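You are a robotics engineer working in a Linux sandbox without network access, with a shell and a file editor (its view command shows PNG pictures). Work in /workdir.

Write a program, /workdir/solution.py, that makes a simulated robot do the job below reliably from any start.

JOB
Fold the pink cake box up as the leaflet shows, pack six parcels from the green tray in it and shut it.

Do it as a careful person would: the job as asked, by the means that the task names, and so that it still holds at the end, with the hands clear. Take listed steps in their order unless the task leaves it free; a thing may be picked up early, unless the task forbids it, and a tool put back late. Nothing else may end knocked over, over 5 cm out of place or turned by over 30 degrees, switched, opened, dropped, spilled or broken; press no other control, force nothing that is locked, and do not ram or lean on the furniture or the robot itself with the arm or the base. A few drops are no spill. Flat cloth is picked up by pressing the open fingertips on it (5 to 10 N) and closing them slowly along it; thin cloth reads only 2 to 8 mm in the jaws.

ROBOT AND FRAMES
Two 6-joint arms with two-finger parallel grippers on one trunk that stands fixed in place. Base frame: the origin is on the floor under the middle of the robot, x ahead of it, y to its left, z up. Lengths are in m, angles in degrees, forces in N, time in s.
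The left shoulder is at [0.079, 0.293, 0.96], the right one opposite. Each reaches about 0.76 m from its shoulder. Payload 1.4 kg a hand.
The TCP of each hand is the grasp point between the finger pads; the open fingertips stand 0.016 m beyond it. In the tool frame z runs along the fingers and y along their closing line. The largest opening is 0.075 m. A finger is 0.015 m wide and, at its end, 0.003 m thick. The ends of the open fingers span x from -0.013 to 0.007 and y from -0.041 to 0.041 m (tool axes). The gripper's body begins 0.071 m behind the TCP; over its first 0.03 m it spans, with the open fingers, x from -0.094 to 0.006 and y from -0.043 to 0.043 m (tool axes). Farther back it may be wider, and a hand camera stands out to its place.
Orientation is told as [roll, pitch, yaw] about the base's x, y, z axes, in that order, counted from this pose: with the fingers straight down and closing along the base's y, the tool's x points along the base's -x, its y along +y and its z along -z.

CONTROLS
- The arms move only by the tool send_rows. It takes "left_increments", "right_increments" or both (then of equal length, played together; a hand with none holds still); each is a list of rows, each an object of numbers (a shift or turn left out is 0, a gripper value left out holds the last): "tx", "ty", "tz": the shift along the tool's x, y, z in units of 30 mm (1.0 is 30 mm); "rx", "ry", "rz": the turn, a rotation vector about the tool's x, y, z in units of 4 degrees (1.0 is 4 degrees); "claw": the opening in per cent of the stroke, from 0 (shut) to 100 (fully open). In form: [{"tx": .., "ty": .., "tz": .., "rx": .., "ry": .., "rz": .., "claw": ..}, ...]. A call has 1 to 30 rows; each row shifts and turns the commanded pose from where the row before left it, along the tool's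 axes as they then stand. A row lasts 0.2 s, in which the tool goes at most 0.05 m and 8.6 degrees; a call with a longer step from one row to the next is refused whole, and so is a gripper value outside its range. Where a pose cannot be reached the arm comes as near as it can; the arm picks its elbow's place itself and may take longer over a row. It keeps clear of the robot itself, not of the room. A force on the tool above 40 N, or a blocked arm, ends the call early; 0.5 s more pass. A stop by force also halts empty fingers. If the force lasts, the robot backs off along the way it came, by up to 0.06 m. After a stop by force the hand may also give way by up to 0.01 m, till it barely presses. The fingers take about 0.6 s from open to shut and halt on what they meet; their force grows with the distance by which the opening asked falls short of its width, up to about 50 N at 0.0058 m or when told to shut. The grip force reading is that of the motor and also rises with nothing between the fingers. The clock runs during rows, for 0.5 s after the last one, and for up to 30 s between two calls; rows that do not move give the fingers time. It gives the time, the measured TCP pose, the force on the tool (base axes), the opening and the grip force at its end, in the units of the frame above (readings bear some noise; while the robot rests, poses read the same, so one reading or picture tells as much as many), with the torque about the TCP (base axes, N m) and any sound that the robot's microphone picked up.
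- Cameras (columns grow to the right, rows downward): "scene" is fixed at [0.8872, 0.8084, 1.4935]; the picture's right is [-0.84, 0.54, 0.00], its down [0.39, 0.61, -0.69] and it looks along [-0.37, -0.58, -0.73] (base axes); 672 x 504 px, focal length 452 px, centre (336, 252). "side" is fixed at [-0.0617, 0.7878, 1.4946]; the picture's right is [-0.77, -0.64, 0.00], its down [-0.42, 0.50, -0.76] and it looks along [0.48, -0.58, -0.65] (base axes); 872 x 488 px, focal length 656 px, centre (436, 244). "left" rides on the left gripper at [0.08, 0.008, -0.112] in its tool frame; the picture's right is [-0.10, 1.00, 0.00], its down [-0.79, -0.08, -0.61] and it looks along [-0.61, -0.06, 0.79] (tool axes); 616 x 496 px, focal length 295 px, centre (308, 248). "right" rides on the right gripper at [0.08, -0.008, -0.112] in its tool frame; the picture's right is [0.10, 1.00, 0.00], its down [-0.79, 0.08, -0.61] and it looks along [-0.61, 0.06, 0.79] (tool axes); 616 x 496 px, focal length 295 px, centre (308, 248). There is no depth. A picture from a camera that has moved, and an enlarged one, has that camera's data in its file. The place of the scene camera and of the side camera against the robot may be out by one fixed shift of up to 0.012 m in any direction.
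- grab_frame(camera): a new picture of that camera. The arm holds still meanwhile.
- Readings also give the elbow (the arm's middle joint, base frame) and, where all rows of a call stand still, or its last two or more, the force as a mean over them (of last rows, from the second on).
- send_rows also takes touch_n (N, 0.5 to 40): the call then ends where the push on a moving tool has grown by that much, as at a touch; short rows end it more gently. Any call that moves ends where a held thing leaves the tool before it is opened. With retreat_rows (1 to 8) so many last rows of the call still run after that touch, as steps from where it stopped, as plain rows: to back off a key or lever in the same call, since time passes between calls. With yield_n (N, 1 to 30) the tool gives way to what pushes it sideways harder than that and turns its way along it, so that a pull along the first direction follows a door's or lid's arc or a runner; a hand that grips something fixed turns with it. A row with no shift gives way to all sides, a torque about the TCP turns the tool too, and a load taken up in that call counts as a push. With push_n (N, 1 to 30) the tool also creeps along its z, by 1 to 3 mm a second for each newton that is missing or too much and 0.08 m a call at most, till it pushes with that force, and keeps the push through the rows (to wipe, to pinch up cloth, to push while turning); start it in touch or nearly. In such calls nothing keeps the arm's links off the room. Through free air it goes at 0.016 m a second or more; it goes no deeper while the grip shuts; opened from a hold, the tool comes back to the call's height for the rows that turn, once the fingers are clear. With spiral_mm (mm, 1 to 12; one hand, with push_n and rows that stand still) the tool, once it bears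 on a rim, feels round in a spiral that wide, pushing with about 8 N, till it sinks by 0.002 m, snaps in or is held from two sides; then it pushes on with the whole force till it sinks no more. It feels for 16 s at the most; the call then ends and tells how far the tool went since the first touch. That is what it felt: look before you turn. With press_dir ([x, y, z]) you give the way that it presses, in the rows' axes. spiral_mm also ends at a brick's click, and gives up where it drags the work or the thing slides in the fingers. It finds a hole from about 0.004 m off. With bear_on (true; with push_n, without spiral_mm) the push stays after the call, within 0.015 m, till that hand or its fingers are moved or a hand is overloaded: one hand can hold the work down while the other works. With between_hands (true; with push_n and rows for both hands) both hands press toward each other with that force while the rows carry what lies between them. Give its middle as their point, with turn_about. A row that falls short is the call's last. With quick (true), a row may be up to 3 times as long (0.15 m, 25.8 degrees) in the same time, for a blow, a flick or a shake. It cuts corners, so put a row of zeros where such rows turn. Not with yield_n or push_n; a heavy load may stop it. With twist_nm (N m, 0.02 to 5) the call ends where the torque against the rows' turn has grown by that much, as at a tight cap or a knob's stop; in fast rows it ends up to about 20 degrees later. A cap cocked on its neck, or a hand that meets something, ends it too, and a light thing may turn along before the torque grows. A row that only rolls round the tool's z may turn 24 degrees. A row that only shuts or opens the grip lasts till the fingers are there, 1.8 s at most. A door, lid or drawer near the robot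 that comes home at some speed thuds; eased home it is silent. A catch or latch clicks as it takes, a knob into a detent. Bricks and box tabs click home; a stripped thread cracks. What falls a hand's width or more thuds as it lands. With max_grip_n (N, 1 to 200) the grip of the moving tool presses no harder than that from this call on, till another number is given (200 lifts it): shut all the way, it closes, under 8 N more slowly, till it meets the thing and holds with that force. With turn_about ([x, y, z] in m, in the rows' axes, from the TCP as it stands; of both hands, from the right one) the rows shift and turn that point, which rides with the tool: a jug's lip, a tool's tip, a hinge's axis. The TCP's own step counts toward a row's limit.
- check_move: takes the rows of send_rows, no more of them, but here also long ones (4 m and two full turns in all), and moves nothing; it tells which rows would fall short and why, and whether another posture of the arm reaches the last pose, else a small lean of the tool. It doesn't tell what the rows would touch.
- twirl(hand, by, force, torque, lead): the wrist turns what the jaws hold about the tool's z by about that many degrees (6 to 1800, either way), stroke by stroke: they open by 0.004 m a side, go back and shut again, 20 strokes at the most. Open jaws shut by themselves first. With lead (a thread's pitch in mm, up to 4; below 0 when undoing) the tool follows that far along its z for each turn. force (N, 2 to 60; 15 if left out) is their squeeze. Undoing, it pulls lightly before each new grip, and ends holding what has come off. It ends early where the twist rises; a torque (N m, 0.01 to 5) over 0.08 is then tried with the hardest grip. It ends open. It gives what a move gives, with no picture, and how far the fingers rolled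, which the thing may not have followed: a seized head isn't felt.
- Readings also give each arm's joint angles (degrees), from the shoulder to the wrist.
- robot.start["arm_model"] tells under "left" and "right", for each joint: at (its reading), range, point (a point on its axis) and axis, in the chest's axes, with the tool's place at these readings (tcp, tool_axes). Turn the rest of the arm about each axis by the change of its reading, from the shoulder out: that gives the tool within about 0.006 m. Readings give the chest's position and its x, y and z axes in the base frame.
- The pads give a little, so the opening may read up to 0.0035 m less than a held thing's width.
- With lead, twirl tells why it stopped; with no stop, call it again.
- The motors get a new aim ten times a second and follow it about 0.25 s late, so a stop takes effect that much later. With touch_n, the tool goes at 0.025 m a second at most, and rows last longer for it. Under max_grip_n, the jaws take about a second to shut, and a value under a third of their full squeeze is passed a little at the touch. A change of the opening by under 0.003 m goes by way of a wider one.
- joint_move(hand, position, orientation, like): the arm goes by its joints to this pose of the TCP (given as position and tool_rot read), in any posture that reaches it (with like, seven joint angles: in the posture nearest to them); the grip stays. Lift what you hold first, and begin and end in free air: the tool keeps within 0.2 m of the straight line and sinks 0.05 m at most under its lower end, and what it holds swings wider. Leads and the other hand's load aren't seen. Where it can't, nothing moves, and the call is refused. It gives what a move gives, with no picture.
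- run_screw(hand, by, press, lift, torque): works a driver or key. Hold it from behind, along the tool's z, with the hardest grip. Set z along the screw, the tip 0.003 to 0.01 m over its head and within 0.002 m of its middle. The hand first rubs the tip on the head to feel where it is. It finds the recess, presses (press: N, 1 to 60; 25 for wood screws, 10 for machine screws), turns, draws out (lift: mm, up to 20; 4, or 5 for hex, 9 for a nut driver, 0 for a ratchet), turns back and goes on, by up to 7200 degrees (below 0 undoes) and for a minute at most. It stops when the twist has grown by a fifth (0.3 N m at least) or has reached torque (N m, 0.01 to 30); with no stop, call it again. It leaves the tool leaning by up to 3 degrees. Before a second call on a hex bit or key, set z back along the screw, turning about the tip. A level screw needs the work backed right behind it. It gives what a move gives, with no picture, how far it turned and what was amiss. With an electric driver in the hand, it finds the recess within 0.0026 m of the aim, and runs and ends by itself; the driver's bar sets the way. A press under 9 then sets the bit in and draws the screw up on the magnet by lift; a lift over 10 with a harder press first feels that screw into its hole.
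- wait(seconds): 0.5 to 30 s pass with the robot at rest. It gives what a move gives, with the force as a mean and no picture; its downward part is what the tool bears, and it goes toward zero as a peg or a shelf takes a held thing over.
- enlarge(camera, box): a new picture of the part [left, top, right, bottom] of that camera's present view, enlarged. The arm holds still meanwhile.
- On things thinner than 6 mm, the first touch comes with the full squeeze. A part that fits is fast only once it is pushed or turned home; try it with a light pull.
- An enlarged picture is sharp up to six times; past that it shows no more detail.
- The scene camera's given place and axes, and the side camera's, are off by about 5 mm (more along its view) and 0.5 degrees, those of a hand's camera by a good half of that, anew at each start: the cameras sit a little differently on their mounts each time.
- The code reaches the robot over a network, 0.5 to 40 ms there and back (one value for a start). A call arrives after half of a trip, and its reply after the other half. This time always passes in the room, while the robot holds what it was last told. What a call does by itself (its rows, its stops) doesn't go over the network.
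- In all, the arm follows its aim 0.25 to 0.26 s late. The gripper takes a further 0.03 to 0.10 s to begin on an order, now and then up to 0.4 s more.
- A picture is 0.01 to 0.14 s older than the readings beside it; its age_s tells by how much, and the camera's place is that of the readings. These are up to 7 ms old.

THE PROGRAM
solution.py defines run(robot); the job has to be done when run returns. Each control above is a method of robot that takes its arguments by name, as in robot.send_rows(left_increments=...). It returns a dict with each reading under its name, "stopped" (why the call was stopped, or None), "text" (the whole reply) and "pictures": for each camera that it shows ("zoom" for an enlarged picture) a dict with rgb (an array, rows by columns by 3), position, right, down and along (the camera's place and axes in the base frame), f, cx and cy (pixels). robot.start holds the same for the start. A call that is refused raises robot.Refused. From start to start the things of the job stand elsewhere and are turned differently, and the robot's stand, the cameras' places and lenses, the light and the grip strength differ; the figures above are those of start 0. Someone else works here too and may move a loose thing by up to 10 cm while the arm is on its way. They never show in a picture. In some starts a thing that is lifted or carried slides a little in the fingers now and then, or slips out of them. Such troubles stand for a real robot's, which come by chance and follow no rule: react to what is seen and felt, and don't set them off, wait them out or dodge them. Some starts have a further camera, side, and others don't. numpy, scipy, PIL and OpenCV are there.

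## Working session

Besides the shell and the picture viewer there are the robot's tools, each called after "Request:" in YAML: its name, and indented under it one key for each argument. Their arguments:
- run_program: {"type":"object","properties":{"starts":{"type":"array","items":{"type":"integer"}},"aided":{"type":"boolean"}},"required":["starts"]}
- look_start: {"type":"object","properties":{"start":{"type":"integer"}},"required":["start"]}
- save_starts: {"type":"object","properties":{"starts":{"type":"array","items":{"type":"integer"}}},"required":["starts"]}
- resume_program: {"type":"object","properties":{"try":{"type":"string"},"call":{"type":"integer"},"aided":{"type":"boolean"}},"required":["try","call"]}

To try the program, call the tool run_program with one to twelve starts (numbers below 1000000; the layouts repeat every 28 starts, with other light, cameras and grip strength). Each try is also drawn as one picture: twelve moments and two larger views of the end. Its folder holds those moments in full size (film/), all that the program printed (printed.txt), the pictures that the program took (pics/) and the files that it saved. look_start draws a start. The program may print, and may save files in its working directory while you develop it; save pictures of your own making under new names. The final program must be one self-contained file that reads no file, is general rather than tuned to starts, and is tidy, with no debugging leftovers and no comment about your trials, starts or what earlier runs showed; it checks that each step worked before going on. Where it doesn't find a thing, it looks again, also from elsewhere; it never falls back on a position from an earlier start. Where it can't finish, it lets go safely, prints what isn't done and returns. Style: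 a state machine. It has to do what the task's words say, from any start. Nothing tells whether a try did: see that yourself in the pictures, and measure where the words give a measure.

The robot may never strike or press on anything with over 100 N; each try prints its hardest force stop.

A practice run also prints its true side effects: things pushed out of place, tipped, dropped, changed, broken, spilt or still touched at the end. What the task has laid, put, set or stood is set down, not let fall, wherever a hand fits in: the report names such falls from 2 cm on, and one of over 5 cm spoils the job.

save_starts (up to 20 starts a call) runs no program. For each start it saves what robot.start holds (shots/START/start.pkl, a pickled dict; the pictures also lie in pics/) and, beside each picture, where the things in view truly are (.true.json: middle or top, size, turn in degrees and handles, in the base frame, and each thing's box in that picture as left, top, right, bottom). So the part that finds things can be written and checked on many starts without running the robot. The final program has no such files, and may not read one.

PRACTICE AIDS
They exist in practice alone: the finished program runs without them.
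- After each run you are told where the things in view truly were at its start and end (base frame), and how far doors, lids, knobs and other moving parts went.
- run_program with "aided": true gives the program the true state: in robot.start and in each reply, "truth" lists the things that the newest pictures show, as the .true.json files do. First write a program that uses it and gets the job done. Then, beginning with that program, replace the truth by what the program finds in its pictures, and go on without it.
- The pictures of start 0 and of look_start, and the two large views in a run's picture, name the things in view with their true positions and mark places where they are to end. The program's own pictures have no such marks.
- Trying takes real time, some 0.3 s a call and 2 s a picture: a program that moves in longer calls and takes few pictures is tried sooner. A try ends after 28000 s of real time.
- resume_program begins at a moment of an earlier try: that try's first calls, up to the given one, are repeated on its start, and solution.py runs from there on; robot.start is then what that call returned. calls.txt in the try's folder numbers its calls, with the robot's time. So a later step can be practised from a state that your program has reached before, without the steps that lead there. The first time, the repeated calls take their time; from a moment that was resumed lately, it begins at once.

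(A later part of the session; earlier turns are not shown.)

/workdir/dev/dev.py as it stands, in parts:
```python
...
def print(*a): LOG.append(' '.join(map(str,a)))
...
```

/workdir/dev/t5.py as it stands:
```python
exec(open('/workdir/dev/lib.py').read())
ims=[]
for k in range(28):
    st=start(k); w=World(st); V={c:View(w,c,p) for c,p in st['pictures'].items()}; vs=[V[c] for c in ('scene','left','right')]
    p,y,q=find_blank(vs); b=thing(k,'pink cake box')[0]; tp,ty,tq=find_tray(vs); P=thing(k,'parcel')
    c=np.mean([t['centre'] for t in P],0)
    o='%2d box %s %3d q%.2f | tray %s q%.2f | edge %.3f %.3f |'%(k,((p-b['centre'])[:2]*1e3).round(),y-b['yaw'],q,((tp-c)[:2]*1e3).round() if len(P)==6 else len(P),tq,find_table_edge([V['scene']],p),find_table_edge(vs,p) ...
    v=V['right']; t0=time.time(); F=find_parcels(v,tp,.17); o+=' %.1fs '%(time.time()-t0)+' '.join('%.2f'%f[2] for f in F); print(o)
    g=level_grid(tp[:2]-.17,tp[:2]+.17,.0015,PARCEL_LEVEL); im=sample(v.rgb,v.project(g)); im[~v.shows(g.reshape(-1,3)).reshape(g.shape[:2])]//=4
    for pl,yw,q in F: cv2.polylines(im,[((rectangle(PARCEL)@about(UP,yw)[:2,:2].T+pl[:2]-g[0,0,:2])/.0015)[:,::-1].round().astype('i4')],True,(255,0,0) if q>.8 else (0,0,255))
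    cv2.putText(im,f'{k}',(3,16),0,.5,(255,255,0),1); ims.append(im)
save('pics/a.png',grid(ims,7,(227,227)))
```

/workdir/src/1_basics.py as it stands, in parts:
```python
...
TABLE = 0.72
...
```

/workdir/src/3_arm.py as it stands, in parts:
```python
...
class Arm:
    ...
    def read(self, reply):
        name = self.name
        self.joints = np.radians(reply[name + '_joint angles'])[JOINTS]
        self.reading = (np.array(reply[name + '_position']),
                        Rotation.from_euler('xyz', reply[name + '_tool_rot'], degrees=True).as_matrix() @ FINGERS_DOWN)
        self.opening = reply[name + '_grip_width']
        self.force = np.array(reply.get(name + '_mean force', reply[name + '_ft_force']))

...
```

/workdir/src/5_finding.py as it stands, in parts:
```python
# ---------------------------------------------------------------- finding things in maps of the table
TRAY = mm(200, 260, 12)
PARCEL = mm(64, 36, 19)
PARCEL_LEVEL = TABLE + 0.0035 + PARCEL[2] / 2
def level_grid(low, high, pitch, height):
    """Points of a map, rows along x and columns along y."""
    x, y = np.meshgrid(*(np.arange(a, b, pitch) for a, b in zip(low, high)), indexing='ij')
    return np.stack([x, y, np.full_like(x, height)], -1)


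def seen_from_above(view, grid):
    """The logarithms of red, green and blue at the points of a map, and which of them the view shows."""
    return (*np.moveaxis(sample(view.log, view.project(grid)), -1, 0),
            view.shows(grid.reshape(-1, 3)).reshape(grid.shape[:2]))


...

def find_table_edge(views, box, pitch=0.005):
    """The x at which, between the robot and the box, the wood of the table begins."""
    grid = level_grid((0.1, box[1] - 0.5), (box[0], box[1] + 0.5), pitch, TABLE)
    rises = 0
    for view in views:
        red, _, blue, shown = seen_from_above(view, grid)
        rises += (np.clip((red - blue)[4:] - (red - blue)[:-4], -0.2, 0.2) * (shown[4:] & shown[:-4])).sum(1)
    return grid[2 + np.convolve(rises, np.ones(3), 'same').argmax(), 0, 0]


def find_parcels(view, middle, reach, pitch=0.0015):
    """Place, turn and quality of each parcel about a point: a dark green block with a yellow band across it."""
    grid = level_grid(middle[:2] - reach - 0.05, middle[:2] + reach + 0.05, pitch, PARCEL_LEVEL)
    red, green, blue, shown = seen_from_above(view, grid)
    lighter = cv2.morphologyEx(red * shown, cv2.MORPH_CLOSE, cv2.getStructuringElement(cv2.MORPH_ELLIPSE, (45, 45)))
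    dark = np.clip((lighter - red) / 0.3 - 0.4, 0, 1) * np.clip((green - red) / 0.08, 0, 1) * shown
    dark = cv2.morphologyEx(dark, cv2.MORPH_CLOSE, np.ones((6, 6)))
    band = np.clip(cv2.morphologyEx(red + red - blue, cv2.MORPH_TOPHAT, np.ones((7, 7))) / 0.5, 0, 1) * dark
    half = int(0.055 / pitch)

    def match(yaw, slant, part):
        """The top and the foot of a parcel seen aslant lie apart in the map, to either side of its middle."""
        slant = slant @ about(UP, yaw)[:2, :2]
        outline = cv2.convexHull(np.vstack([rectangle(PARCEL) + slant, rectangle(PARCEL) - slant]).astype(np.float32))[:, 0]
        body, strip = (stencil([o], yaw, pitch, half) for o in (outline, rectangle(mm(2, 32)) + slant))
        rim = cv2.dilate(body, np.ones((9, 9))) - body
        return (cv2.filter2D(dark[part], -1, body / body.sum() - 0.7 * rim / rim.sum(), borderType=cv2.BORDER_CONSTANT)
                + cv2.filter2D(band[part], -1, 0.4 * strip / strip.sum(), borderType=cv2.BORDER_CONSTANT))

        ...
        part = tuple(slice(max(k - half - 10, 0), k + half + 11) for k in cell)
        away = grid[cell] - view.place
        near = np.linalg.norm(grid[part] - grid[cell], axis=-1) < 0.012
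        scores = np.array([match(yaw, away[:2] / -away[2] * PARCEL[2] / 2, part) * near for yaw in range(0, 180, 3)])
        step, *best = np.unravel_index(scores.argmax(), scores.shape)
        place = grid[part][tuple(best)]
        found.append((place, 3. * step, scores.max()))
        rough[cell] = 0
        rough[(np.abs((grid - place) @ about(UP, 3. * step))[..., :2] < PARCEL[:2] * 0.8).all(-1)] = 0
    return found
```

View /workdir/pics/a.png

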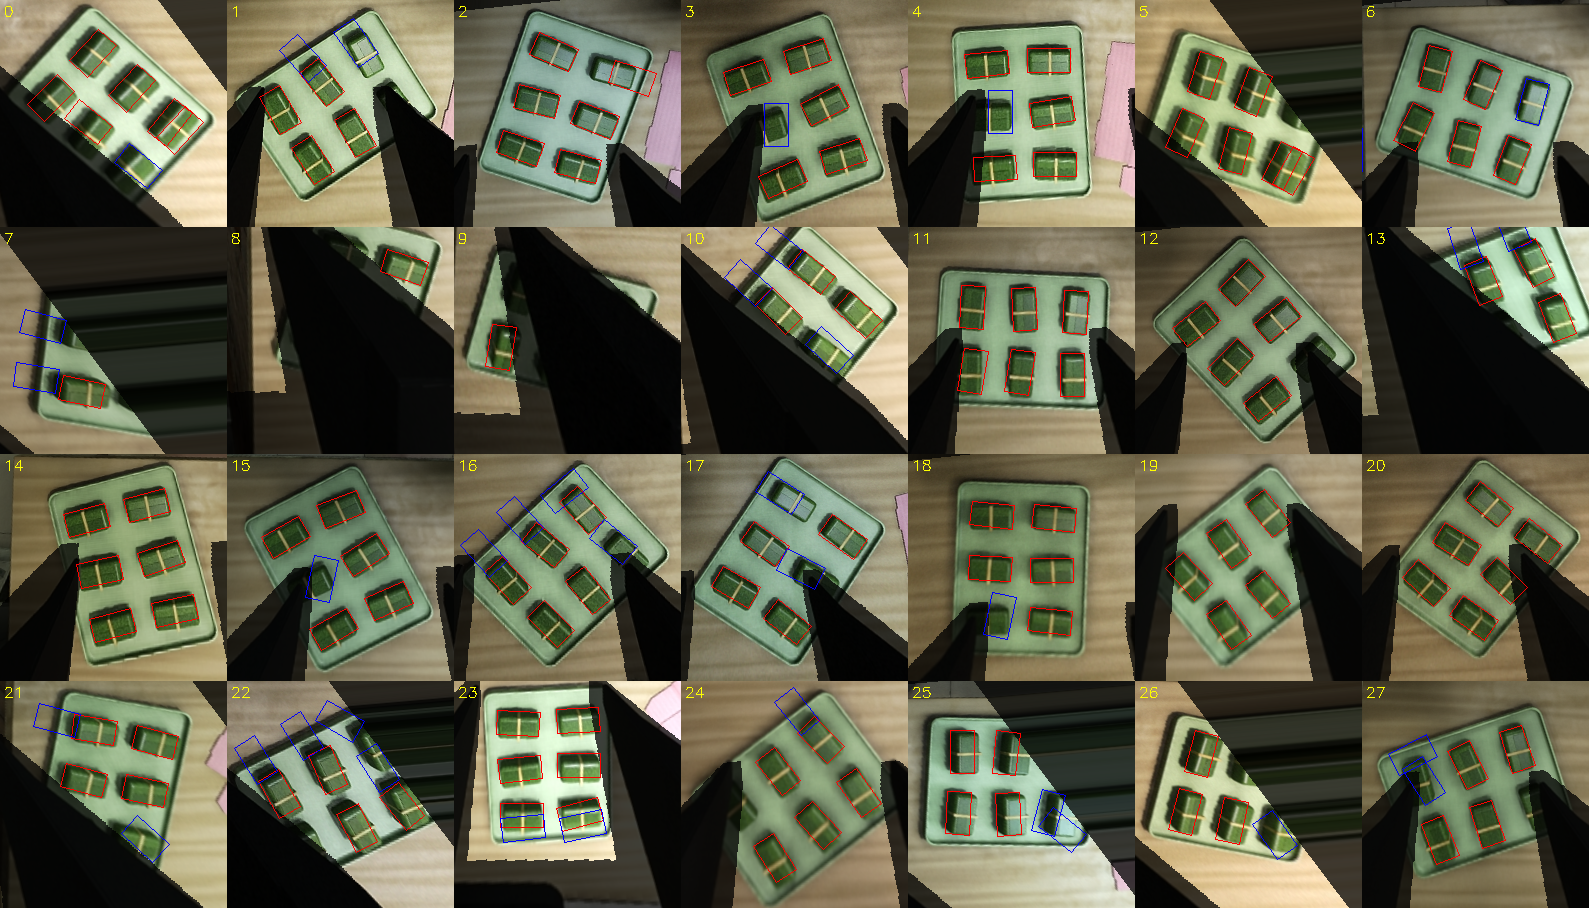

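```bash
cd /workdir && python3 - <<'E'
s=open('/workdir/src/5_finding.py').read()
a=s.index("def find_table_edge"); b=s.index("def find_parcels")
s=s[:a]+'''def find_table_edge(views, box, pitch=0.005):
    """The x of the last long straight change of colour between the robot and the box."""
    grid = level_grid((0.1, box[1] - 0.45), (box[0] - 0.06, box[1] + 0.5), pitch, TABLE)
    steps = np.zeros(len(grid) - 4)
    for view in views:
        red, _, blue, shown = seen_from_above(view, grid)
        change = (red - blue)[4:] - (red - blue)[:-4] + 0.3 * np.abs(red[4:] - red[:-4])
        both = shown[4:] & shown[:-4]
        steps = np.maximum(steps, [np.median(row[seen]) if seen.sum() > 45 else 0 for row, seen in zip(change, both)])
    clear = np.flatnonzero(steps > 0.1)
    if DEBUG: print((steps*100).round().astype(int)[::2])
    return grid[clear[-1] + 1, 0, 0] if len(clear) else None


'''+s[b:]
s=s.replace('''    dark = np.clip((lighter - red) / 0.3 - 0.4, 0, 1) * np.clip((green - red) / 0.08, 0, 1) * shown
    dark = cv2.morphologyEx(dark, cv2.MORPH_CLOSE, np.ones((6, 6)))
    band = np.clip(cv2.morphologyEx(red + red - blue, cv2.MORPH_TOPHAT, np.ones((7, 7))) / 0.5, 0, 1) * dark
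''','''    bright, yellow = (cv2.morphologyEx(layer, cv2.MORPH_TOPHAT, np.ones((7, 7))) for layer in (red, red - green))
    band = np.clip(np.minimum(bright / 0.35, yellow / 0.15), 0, 1) * shown
    dark = np.maximum(np.clip((lighter - red) / 0.25 - 0.25, 0, 1) * np.clip((green - red) / 0.08, 0, 1) * shown, band)
''').replace("red, green, blue, shown = seen_from_above(view, grid)\n    lighter","red, green, _, shown = seen_from_above(view, grid)\n    lighter")
s=s.replace("0.4 * strip","0.5 * strip").replace("PARCEL[:2] * 0.8).all(-1)] = 0\n    return found","PARCEL[:2] * 0.8).all(-1)] = 0\n    return [parcel for parcel in found if parcel[2] > 0.6]")
s=s.replace("TRAY = mm","DEBUG=0\nTRAY = mm")
open('/workdir/src/5_finding.py','w').write(s)
E
sed -i "s/o='%2d box.*/o='%2d edge %s %s'%(k,*[np.round(find_table_edge(u,p) or 0,3) for u in ([V['scene']],[V['scene'],V['side']],)])/" dev/t5.py; python3 dev/t5.py
```

```text
 0 edge 0.25 0.26 1.0s 1.29 1.29 0.90 0.98 1.18 1.04 0.90 0.75
 1 edge 0.255 0.255 0.6s 1.22 1.18 1.18 1.14 0.84
 2 edge 0.25 0.255 0.9s 1.28 1.24 1.21 1.14 1.21 0.90 0.62
 3 edge 0.2 0.2 1.0s 1.25 1.06 1.08 0.97 1.01 0.76 0.64 0.63
 4 edge 0.255 0.26 1.0s 1.18 1.15 1.09 1.08 0.91 1.05 0.67 0.70
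 5 edge 0.305 0.305 0.9s 1.19 1.25 1.11 0.99 1.07 1.04 0.68
 6 edge 0.195 0.205 0.9s 1.13 1.20 1.18 1.25 1.09 1.01
 7 edge 0.21 0.21 0.3s 1.03
 8 edge 0.365 0.365 0.2s 1.19
 9 edge 0.295 0.3 0.2s 1.10
10 edge 0.26 0.26 0.7s 1.10 1.17 0.93 1.06
11 edge 0.245 0.255 0.8s 1.23 1.16 1.11 1.22 1.15 1.12
12 edge 0.29 0.295 0.9s 1.23 1.18 1.04 1.22 1.11 0.65
13 edge 0.31 0.31 0.6s 1.14 1.04 1.11 0.60
14 edge 0.305 0.305 0.9s 1.25 1.22 1.16 1.14 1.08 1.06 0.75
15 edge 0.25 0.265 1.0s 1.26 1.21 1.19 1.07 1.12 0.64 0.62
16 edge 0.21 0.21 0.8s 1.11 1.11 1.13 1.06 1.00 0.68
17 edge 0.265 0.265 0.8s 1.19 1.23 1.15 1.15 0.82
18 edge 0.205 0.21 0.8s 1.17 1.06 1.11 1.04 1.04
19 edge 0.255 0.255 0.7s 1.22 1.12 1.13 1.13 1.13
20 edge 0.24 0.245 0.9s 1.19 1.16 1.07 1.14 1.14 0.90 0.67
21 edge 0.25 0.265 0.7s 1.26 1.25 1.18 1.21 0.88
22 edge 0.3 0.31 0.8s 1.15 0.93 1.12 0.84 0.69
23 edge 0.36 0.36 1.1s 1.33 1.28 1.27 1.14 1.10 1.18 0.89 0.72
24 edge 0.265 0.265 0.8s 1.15 1.05 1.01 1.09 1.05
25 edge 0.195 0.2 0.8s 1.20 1.10 1.10 0.79 1.02
26 edge 0.31 0.31 0.7s 1.29 1.17 1.11 0.88
27 edge 0.25 0.25 0.8s 1.10 1.19 1.09 1.12 0.73
```

View /workdir/pics/a.png

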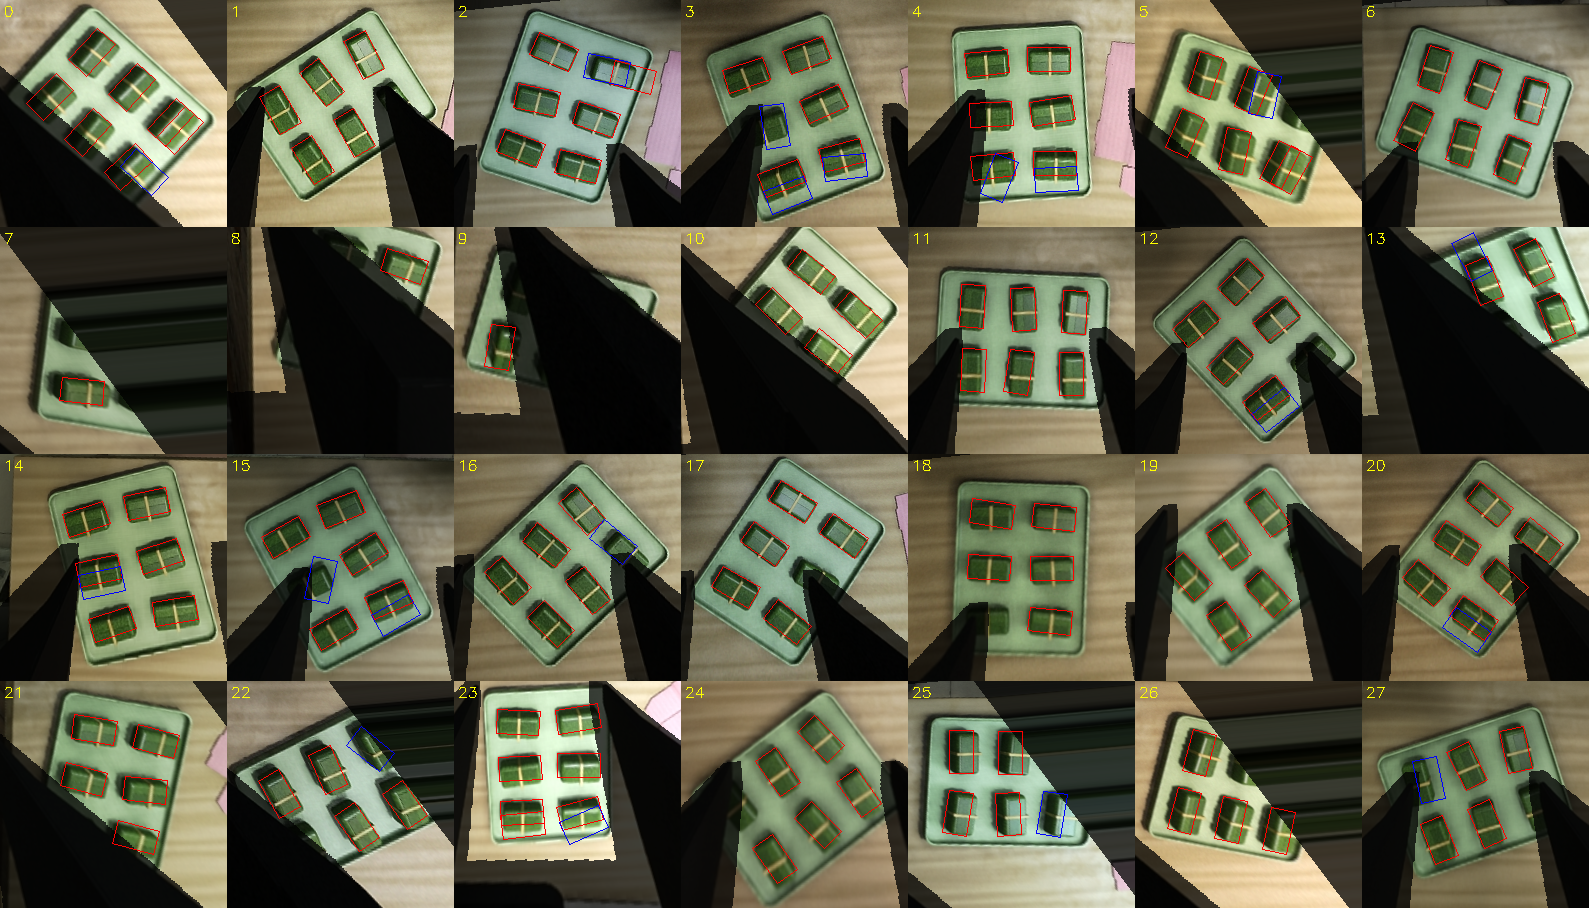

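```bash
cd /workdir && python3 - <<'E'
s=open('/workdir/src/5_finding.py').read()
s=s.replace("    if DEBUG: print((steps*100).round().astype(int)[::2])\n","").replace("DEBUG=0\n","")
s=s.replace('''    band = np.clip(np.minimum(bright / 0.35, yellow / 0.15), 0, 1) * shown
    dark = np.maximum(np.clip((lighter - red) / 0.25 - 0.25, 0, 1) * np.clip((green - red) / 0.08, 0, 1) * shown, band)
''','''    dark = np.clip((lighter - red) / 0.25 - 0.25, 0, 1) * np.clip((green - red) / 0.08, 0, 1) * shown
    band = np.clip(np.minimum(bright / 0.35, yellow / 0.15), 0, 1) * np.minimum(2 * cv2.morphologyEx(dark, cv2.MORPH_CLOSE, np.ones((7, 7))), 1)
    dark = np.maximum(dark, band)
''')
s=s.replace("    return [parcel for parcel in found if parcel[2] > 0.6]",'''    return [(place, yaw, quality) for place, yaw, quality in found
            if quality > 0.7 and not any(better > quality and np.linalg.norm(other - place) < 0.03 for other, _, better in found)]''')
open('/workdir/src/5_finding.py','w').write(s)
E
python3 dev/t5.py | cut -d' ' -f1,2,6- | cut -c1-60 | paste - -; python3 -c "
import cv2; a=cv2.imread('/workdir/pics/a.png'); cv2.imwrite('/workdir/pics/a.png',a[:227])"
```

```text
 0 1.0s 1.30 1.30 0.90 0.99 1.19 1.04	 1 0.7s 1.22 1.19 1.18 1.14 0.85
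 2 0.9s 1.28 1.25 1.22 1.15 1.21 0.90	 3 1.0s 1.25 1.06 1.08 0.97 1.01 0.73
 4 1.0s 1.19 1.15 1.10 1.08 0.83 1.05	 5 0.8s 1.19 1.25 1.11 1.07 1.05
 6 0.9s 1.13 1.20 1.18 1.25 1.09 0.95	 7 0.3s 1.04
 8 0.2s 1.20	 9 0.2s 1.08
10 edge 1.11 1.17 0.88 1.01	11 edge 1.24 1.16 1.11 1.22 1.15 1.12
12 edge 1.23 1.19 1.04 1.22 1.11	13 edge 1.14 1.11 0.99
14 edge 1.25 1.22 1.16 1.14 1.08 1.06	15 edge 1.27 1.21 1.20 1.07 1.12
16 edge 1.12 1.11 1.13 1.06 1.00	17 edge 1.19 1.23 1.15 1.16 0.82
18 edge 1.17 1.06 1.11 1.04 1.04	19 edge 1.22 1.12 1.13 1.13 1.13
20 edge 1.20 1.16 1.07 1.13 1.14 0.86	21 edge 1.26 1.26 1.21 1.19 0.76
22 edge 1.16 0.94 1.13 0.89	23 edge 1.34 1.29 1.27 1.15 1.11 1.18
24 edge 1.15 1.05 1.01 1.08 1.05	25 edge 1.21 1.07 0.77 1.11 1.03
26 edge 1.30 1.19 1.12 0.84	27 edge 1.10 1.19 1.09 1.12 0.73
```

View /workdir/pics/a.png

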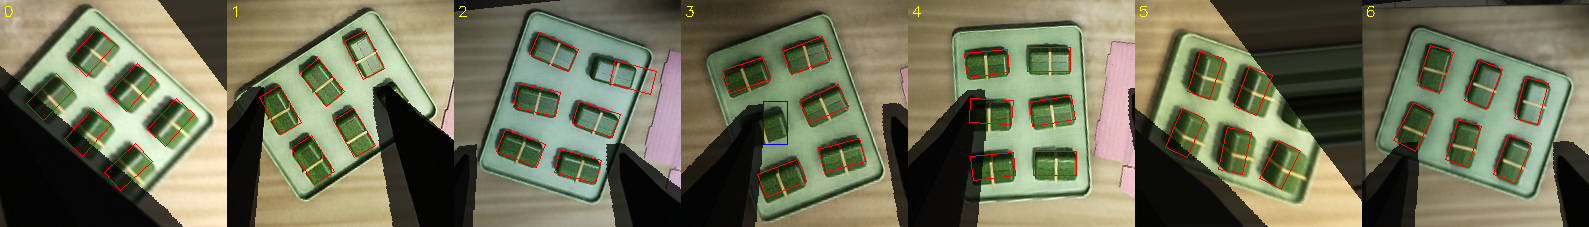

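```bash
cd /workdir && ls src dev | head -80 && cat src/1_basics.py src/2_box.py src/3_arm.py
```

```text
dev:
a1.py
a2.py
a3.py
a4.py
a5.py
a6.py
base.py
common.py
dev.py
e1.py
e10.py
e11.py
e12.py
e13.py
e14.py
e15.py
e16.py
e17.py
e18.py
e19.py
e2.py
e20.py
e21.py
e22.py
e23.py
e3.py
e4.py
e5.py
e6.py
e7.py
e8.py
e9.py
feas.py
fit0.py
lib.py
maps.py
model.py
t1.py
t2.py
t3.py
t4.py
t5.py
tr.py
tr2.py
x.py

src:
1_basics.py
2_box.py
3_arm.py
4_sight.py
5_finding.py
6_motion.py
7_folds.py
8_lid.py
9_parcels.py
"""Fold the pink cake box, pack the six parcels and shut it."""
import re
from itertools import product

import cv2
import numpy as np
from scipy.spatial.transform import Rotation

TABLE = 0.72
UP = np.array([0., 0., 1.])
FINGERS_DOWN = np.diag([-1., 1., -1.])


class Trouble(Exception):
    """A step did not turn out as it should."""


def unit(v):
    v = np.asarray(v, float)
    return v / np.linalg.norm(v)


def turn(vector):
    """Rotation matrix of a rotation vector."""
    return cv2.Rodrigues(np.asarray(vector, float))[0]


def turn_vector(matrix):
    return Rotation.from_matrix(matrix).as_rotvec()


def about(axis, degrees):
    return turn(unit(axis) * np.radians(degrees))


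def nearest_rotation(matrix):
    u, _, v = np.linalg.svd(matrix)
    return u @ v


def cross(a, b):
    return a[..., [1, 2, 0]] * b[..., [2, 0, 1]] - a[..., [2, 0, 1]] * b[..., [1, 2, 0]]


def spun(vectors, axis, angles):
    """Vectors turned about a unit axis, each by its own angle."""
    cos, sin = np.cos(angles)[..., None], np.sin(angles)[..., None]
    return vectors * cos + cross(axis, vectors) * sin + axis * (vectors * axis).sum(-1, keepdims=True) * (1 - cos)


def angle_about(axis, start, end):
    """The turn about a unit axis that takes one vector toward another."""
    return np.arctan2((cross(start, end) * axis).sum(-1), (start * end).sum(-1) - (start @ axis) * (end @ axis))


def mm(*values):
    return np.array(values, float) / 1000



def ray(degrees):
    return np.array([np.cos(np.radians(degrees)), np.sin(np.radians(degrees))])

# ---------------------------------------------------------------- the box
CARD = 0.003


def _mirror(outline):
    return [(-x, y) for x, y in outline[::-1]]


def _both(half):
    return half + _mirror(half)


def _panels():
    """name -> (parent, a point of the hinge, outward direction, outline); flat, in mm."""
    side = [(94.55, -83.2), (143.6, -83.2), (143.6, 83.2), (94.55, 83.2)]
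    front_ear = [(97.5, -142), (131.7, -142), (141.7, -122.5), (141.7, -83.2), (97.5, -83.2)]
    back_ear = [(97.5, 83.2), (141.7, 83.2), (141.7, 119.7), (132, 139), (97.5, 139)]
    wing = [(90, 142), (99.5, 144.6), (107, 150), (114.8, 158.7), (123, 172), (131, 187),
            (131, 275), (90, 290.5)]
    panels = {
        'floor': (None, (0, 0), (0, 1), _both([(94.55, -86.6), (94.55, 86.6)])),
        'front': ('floor', (0, -86.6), (0, -1), _both([(96, -135.7), (96, -91), (94.55, -86.6)])),
        'rim': ('front', (0, -135.7), (0, -1), _both([(92, -142.3), (92, -135.7)])),
        'inner': ('rim', (0, -142.3), (0, -1),
                  _both([(34.6, -188), (36, -191), (68, -191), (69.3, -188), (89.2, -188), (91.7, -142.3)])),
        'back': ('floor', (0, 86.6), (0, 1), _both([(94.5, 86.6), (94.5, 136)])),
        'lid': ('back', (0, 136), (0, 1), _both([(90.3, 136), (90.3, 298)])),
        'tuck': ('lid', (0, 298), (0, 1), _both([(85.3, 298), (74, 338)])),
    }
    for name, sign, flip in (('far', 1, list), ('near', -1, _mirror)):
        panels[name] = ('floor', (sign * 94.55, 0), (sign, 0), flip(side))
        panels[name + ' front ear'] = (name, (0, -83.2), (0, -1), flip(front_ear))
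        panels[name + ' back ear'] = (name, (0, 83.2), (0, 1), flip(back_ear))
        panels[name + ' wing'] = ('lid', (sign * 90, 0), (sign, 0), flip(wing))
    return {name: (parent, np.array([*hinge, 0]) / 1000, np.array([*out, 0.]), np.array(outline) / 1000)
            for name, (parent, hinge, out, outline) in panels.items()}


PANELS = _panels()
SLOTS = [np.array(o) / 1000 for s in ([(33.8, -81.8), (33.8, -77.1), (70.3, -77.1), (70.3, -81.8)],)
         for o in (s, _mirror(s))]


def carried_by(hinges):
    """The panels that move when these creases are folded."""
    moved = set(hinges)
    for name, (parent, *_) in PANELS.items():
        if parent in moved:
            moved.add(name)
    return moved


def inside(outline, points):
    """Which of the points lie within the polygon."""
    x, y = points[:, 0, None], points[:, 1, None]
    (x0, y0), (x1, y1) = outline.T, np.roll(outline, -1, 0).T
    crosses = ((y0 > y) != (y1 > y)) & (x < x0 + (y - y0) * (x1 - x0) / (y1 - y0 + 1e-12))
    return crosses.sum(1) % 2 == 1


def _edge_samples(spacing=0.004):
    """Points along the cut edges: their panel, place and outward normal in the flat blank."""
    owner, place, normal = [], [], []
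    for index, (name, (_, _, _, outline)) in enumerate(PANELS.items()):
        for loop in [outline] + (SLOTS if name == 'floor' else []):
            for a, b in zip(loop, np.roll(loop, -1, 0)):
                count = int(np.linalg.norm(b - a) / spacing)
                out = unit([(b - a)[1], (a - b)[0]])
                for t in (np.arange(count) + 0.5) / max(count, 1):
                    point = a + t * (b - a)
                    beyond = (point + 0.0008 * out)[None]
                    if loop is not outline or not any(inside(p[3], beyond)[0] for p in PANELS.values()):
                        owner.append(index), place.append([*point, 0]), normal.append([*out, 0])
    return np.array(owner), np.array(place), np.array(normal)


EDGE_OWNER, EDGE_PLACE, EDGE_NORMAL = _edge_samples()


def panel_frames(angles):
    """Turn and shift of each panel from the flat blank to the box's frame."""
    frames = {}
    for name, (parent, hinge, out, _) in PANELS.items():
        if parent is None:
            frames[name] = np.eye(3), np.zeros(3)
            continue
        turn, shift = frames[parent]
        fold = turn @ cv2.Rodrigues(np.array([out[1], -out[0], 0]) * np.radians(angles.get(name, 0.)))[0]
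        frames[name] = fold, turn @ hinge + shift - fold @ hinge
    return frames


# ---------------------------------------------------------------- the arms
FINGERTIP = 0.016
STROKE = 0.075
TRUNK = 0.15
LINK = 0.045
JOINTS = [0, 1, 3, 4, 5, 6]
# The errors of an arm: a small turn and shift ahead of each joint, each joint's sag per N m,
# and the turn and shift of the camera on its mount.
ARM_ERRORS = 48
SAG, MOUNT = slice(36, 42), slice(42, 48)
USUAL_SAG = np.radians([0, 0.03, 0.05, 0.5, 0.6, 0])
MOTOR_GIVE = np.radians([0.17, 0.17, 0.14, 3.0, 3.0, 4.5])


def finger_points(side, opening):
    """Corners of a finger in the tool's frame."""
    profile = mm((6, 16, 3), (-7, 16, 3), (6, -14, 8), (-33, -14, 7), (6, -53, 24), (-65, -40, 14),
                 (-94, -48, 22), (-94, -66, 22), (6, -66, 24))
    return np.array([(x, side * (opening / 2 + y), z) for x, z, thick in profile for y in (0, thick)])


def block_points(low, high):
    return mm(*[(x, y, z) for x in (low[0], high[0]) for y in (low[1], high[1]) for z in (low[2], high[2])])


PALM = block_points((-96, -45, -85), (7, 45, -63))
WRIST = block_points((-92, -30, -190), (-14, 30, -85))
STALK = block_points((-20, -20, -134), (100, 20, -98))


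def _outline_points(sections, spacing):
    """Points round a body that is given by its cross-sections: z, least and most x, least and most y."""
    sections, points = np.array(sections, float), []
    for z in np.linspace(sections[0, 0], sections[-1, 0], int(np.ptp(sections[:, 0]) / spacing) + 2):
        x0, x1, y0, y1 = (np.interp(z, sections[:, 0], column) for column in sections.T[1:])
        xs, ys = (np.linspace(a, b, int((b - a) / spacing) + 2) for a, b in ((x0, x1), (y0, y1)))
        points += [(x, y, z) for x in xs for y in ys if x in (x0, x1) or y in (y0, y1) or z == sections[-1, 0]]
    return np.array(points) / 1000


FINGER_SKIN = _outline_points([(-66, -94, 6, 0, 24), (-48, -94, 6, 0, 20), (-40, -65, 6, 0, 17), (-26, -45, 6, 0, 12),
                               (-6, -26, 6, 0, 7), (16, -7, 6, 0, 3)], 9)
BODY_SKIN = np.vstack([_outline_points([(-100, -96, 7, -55, 55), (-64, -96, 7, -55, 55)], 12),
                       _outline_points([(-225, -90, 0, -40, 40), (-100, -90, -5, -35, 35)], 18),
                       _outline_points([(-134, 0, 100, -22, 22), (-96, 0, 100, -22, 22)], 12)])


def hand_skin(opening):
    """Points all over the hand, and the gap that each should keep from other things."""
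    finger = FINGER_SKIN + [0, opening / 2, 0]
    points = np.vstack([finger, finger * [1, -1, 1], BODY_SKIN])
    return points, np.clip(0.12 * (FINGERTIP - points[:, 2]) - 0.001, -0.003, 0.01)


class Arm:
    """Kinematics of one arm, as its motors read it and as it truly stands."""

    def __init__(self, name, start, errors):
        model, chest = start['arm_model'][name], np.round(start['chest position'], 3)
        self.name, self.errors = name, errors
        self.home = np.radians(model['at'])[JOINTS]
        self.limits = np.radians(model['range'])[JOINTS]
        self.points = np.array(model['point'])[JOINTS] + chest
        self.axes = np.array([unit(a) for a in np.array(model['axis'])[JOINTS]])
        self.tcp = np.array(model['tcp']) + chest
        self.tool = nearest_rotation(np.array(model['tool_axes']).T)
        self.read(start)
        self.command = self.reading

    def error_spread(self):
        spread = np.zeros(ARM_ERRORS)
        for i, axis in enumerate(self.axes):
            spread[6 * i:6 * i + 6] = [np.radians(0.3)] * 3 + [0.0008] * 3
        spread[:6] = [np.radians(1.0)] * 3 + [0.003] * 3
        spread[SAG] = np.radians([1e-3, 0.05, 0.15, 0.3, 0.3, 0.1])
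        spread[MOUNT] = [np.radians(0.35)] * 3 + [0.004] * 3
        cover = np.diag(spread ** 2)
        for i, axis in enumerate(self.axes):
            cover[6 * i:6 * i + 3, 6 * i:6 * i + 3] += np.outer(axis, axis) * np.radians(1.2 if i < 2 else 2.2) ** 2
        return cover

    def read(self, reply):
        name = self.name
        self.joints = np.radians(reply[name + '_joint angles'])[JOINTS]
        self.reading = (np.array(reply[name + '_position']),
                        Rotation.from_euler('xyz', reply[name + '_tool_rot'], degrees=True).as_matrix() @ FINGERS_DOWN)
        self.opening = reply[name + '_grip_width']
        self.force = np.array(reply.get(name + '_mean force', reply[name + '_ft_force']))

    def chain(self, joints, errors=None):
        """TCP, tool axes, and for each joint its point, its axis and the axes of the link ahead of it."""
        links, points = np.zeros((6, 3, 3)), np.zeros((6, 3))
        axes, shift = np.eye(3), np.zeros(3)
        for i in range(6):
            links[i], points[i] = axes, axes @ self.points[i] + shift
            if errors is not None:
                points[i] += axes @ errors[6 * i + 3:6 * i + 6]
                axes = axes @ turn(errors[6 * i:6 * i + 3])
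            axes = axes @ turn(self.axes[i] * (joints[i] - self.home[i]))
            shift = points[i] - axes @ self.points[i]
        return axes @ self.tcp + shift, axes @ self.tool, points, np.einsum('ijk,ik->ij', links, self.axes), links

    def weight_torques(self, joints):
        tcp, tool, points, axes, _ = self.chain(joints)
        centres = np.array([points[0], (points[1] + points[2]) / 2, (points[2] + points[3]) / 2,
                            points[4], points[5], tcp + tool @ mm(-40, 0, -100)])
        weights = 9.81 * np.array([0, 1.5, 1.0, 0.45, 0.4, 0.7])
        levers = np.array([weights[i:] @ (centres[i:] - points[i]) for i in range(6)])
        return (cross(levers, -UP) * axes).sum(1)

    def true_chain(self, joints):
        return self.chain(joints + (USUAL_SAG + self.errors[SAG]) * self.weight_torques(joints), self.errors)

    def corrected(self, place, axes):
        """Where a frame on the hand truly is that the motors read at this place."""
        (read_tcp, read_tool), (tcp, tool) = self.chain(self.joints)[:2], self.true_chain(self.joints)[:2]
        change = tool @ read_tool.T
        return tcp + change @ (place - read_tcp), change @ axes

    @property
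    def pose(self):
        return self.corrected(*self.reading)

    def reach(self, tcps, tools):
        """Rough joint readings for many poses at once, and the degrees that are left to the nearest limit."""
        (base, shoulder, elbow, wrist, side, roll), (swing, pitch, _, _, yaw, twist) = self.points, self.axes
        crossing = side + yaw * ((roll - side) @ yaw)
        hubs = tcps + tools @ ((crossing - self.tcp) @ self.tool)
        turns = np.zeros(hubs.shape[:-1] + (6,))
        turns[..., 0] = angle_about(swing, crossing - base, hubs - base)
        centres = base + spun(hubs - base, swing, -turns[..., 0])
        ahead, across = (spun(tools @ (v @ self.tool), swing, -turns[..., 0]) for v in (twist, yaw))
        turns[..., 4] = (np.arcsin(np.clip(ahead @ pitch, -1, 1)) - np.arcsin(twist @ pitch)) * np.sign(cross(yaw, twist) @ pitch)
        bend = angle_about(pitch, spun(twist, yaw, turns[..., 4]), ahead)
        turns[..., 5] = angle_about(twist, yaw, spun(spun(across, pitch, -bend), yaw, -turns[..., 4]))
        span = centres - spun(crossing - wrist, pitch, bend) - shoulder
        upper, lower = elbow - shoulder, wrist - elbow
        cosine = ((span ** 2).sum(-1) - upper @ upper - lower @ lower) / (2 * np.linalg.norm(upper) * np.linalg.norm(lower))
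        turns[..., 2] = np.arccos(np.clip(cosine, -1, 1)) - angle_about(pitch, upper, lower)
        turns[..., 1] = angle_about(pitch, upper + spun(lower, pitch, turns[..., 2]), span)
        turns[..., 3] = bend - turns[..., 1] - turns[..., 2]
        offsets = (self.errors[:36].reshape(6, 6)[:, :3] * self.axes).sum(1)
        joints = (self.home + turns - offsets + np.pi) % (2 * np.pi) - np.pi
        room = np.minimum(np.degrees(joints - self.limits[:, 0]) - [0, 0, 20, 0, 0, 0], np.degrees(self.limits[:, 1] - joints) - [0, 0, 8, 0, 0, 0])
        return joints, np.minimum(room.min(-1), (hubs[..., 0] - TRUNK) * 500)

    def solve(self, tcp, tool, seed=None, margin=2.):
        """Joint readings that bring the hand truly to this pose, or None."""
        low, high = self.limits[:, 0] + np.radians(margin), self.limits[:, 1] - np.radians(margin)
        if seed is None:
            seed = self.reach(tcp, tool)[0]
        joints, last = np.clip(seed, low, high), np.inf
        for _ in range(40):
            place, axes, points, joint_axes, _ = self.true_chain(joints)
            miss = np.r_[tcp - place, 0.2 * turn_vector(tool @ axes.T)]
            size = np.linalg.norm(miss)
            if size < 1e-4:
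                return joints
            if abs(last - size) < 2e-5:
                break
            slopes = np.vstack([cross(joint_axes, place - points).T, 0.2 * joint_axes.T])
            step = slopes.T @ np.linalg.solve(slopes @ slopes.T + 5e-5 * np.eye(6), miss)
            joints, last = np.clip(joints + step * min(1, 0.4 / np.abs(step).max()), low, high), size
        return None

    def pushing(self, joints, force, point):
        """Joint aims with which the soft arm, standing at these angles, pushes so at a point of the tool."""
        tcp, tool, points, axes, _ = self.true_chain(joints)
        return joints + (MOTOR_GIVE + USUAL_SAG) * (cross(axes, tcp + tool @ point - points) @ force)

    def blocks(self, joints=None, opening=None):
        """The hand and forearm as blocks: middle, axes and half size."""
        tcp, tool, points = self.true_chain(self.joints if joints is None else joints)[:3]
        half = 500 * (self.opening if opening is None else opening)
        corners = [((-28, -half - 7, -8), (6, half + 7, 16)), ((-55, -half - 14, -33), (6, half + 14, -8)),
                   ((-96, -half - 24, -66), (7, half + 24, -33)), ((-96, -62, -100), (7, 62, -64)),
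                   ((-90, -42, -260), (0, 42, -100)), ((0, -22, -134), (100, 22, -96))]
        blocks = [(tcp + tool @ (mm(*low) + mm(*high)) / 2, tool, (mm(*high) - mm(*low)) / 2) for low, high in corners]
        for start, end in zip(points[2:5], points[3:6]):
            axes = np.linalg.qr(np.column_stack([end - start, UP, [1, 2, 3]]))[0]
            blocks.append(((start + end) / 2, axes, np.array([np.linalg.norm(end - start) / 2, 0, 0]) + LINK))
        return blocks

    def spine(self, joints):
        """Points along the middle of the links from the elbow on."""
        points = self.true_chain(joints)[2]
        return np.vstack([np.linspace(start, end, count) for start, end, count in zip(points[2:5], points[3:], (8, 3, 3))])

    def hand_parts(self, opening=None):
        opening = self.opening if opening is None else opening
        return [finger_points(1, opening), finger_points(-1, opening), PALM, WRIST, STALK]

    def bodies(self):
        """The arm as convex point clouds in the room, the hand's parts first."""
        tcp, tool, points = self.true_chain(self.joints)[:3]
        ball = np.vstack([np.eye(3), -np.eye(3), block_points((-600,) * 3, (600,) * 3)])
        links = [np.vstack([points[i] + 0.05 * ball, points[i + 1] + 0.05 * ball]) for i in range(1, 5)]
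        return [tcp + part @ tool.T for part in self.hand_parts()] + links
```

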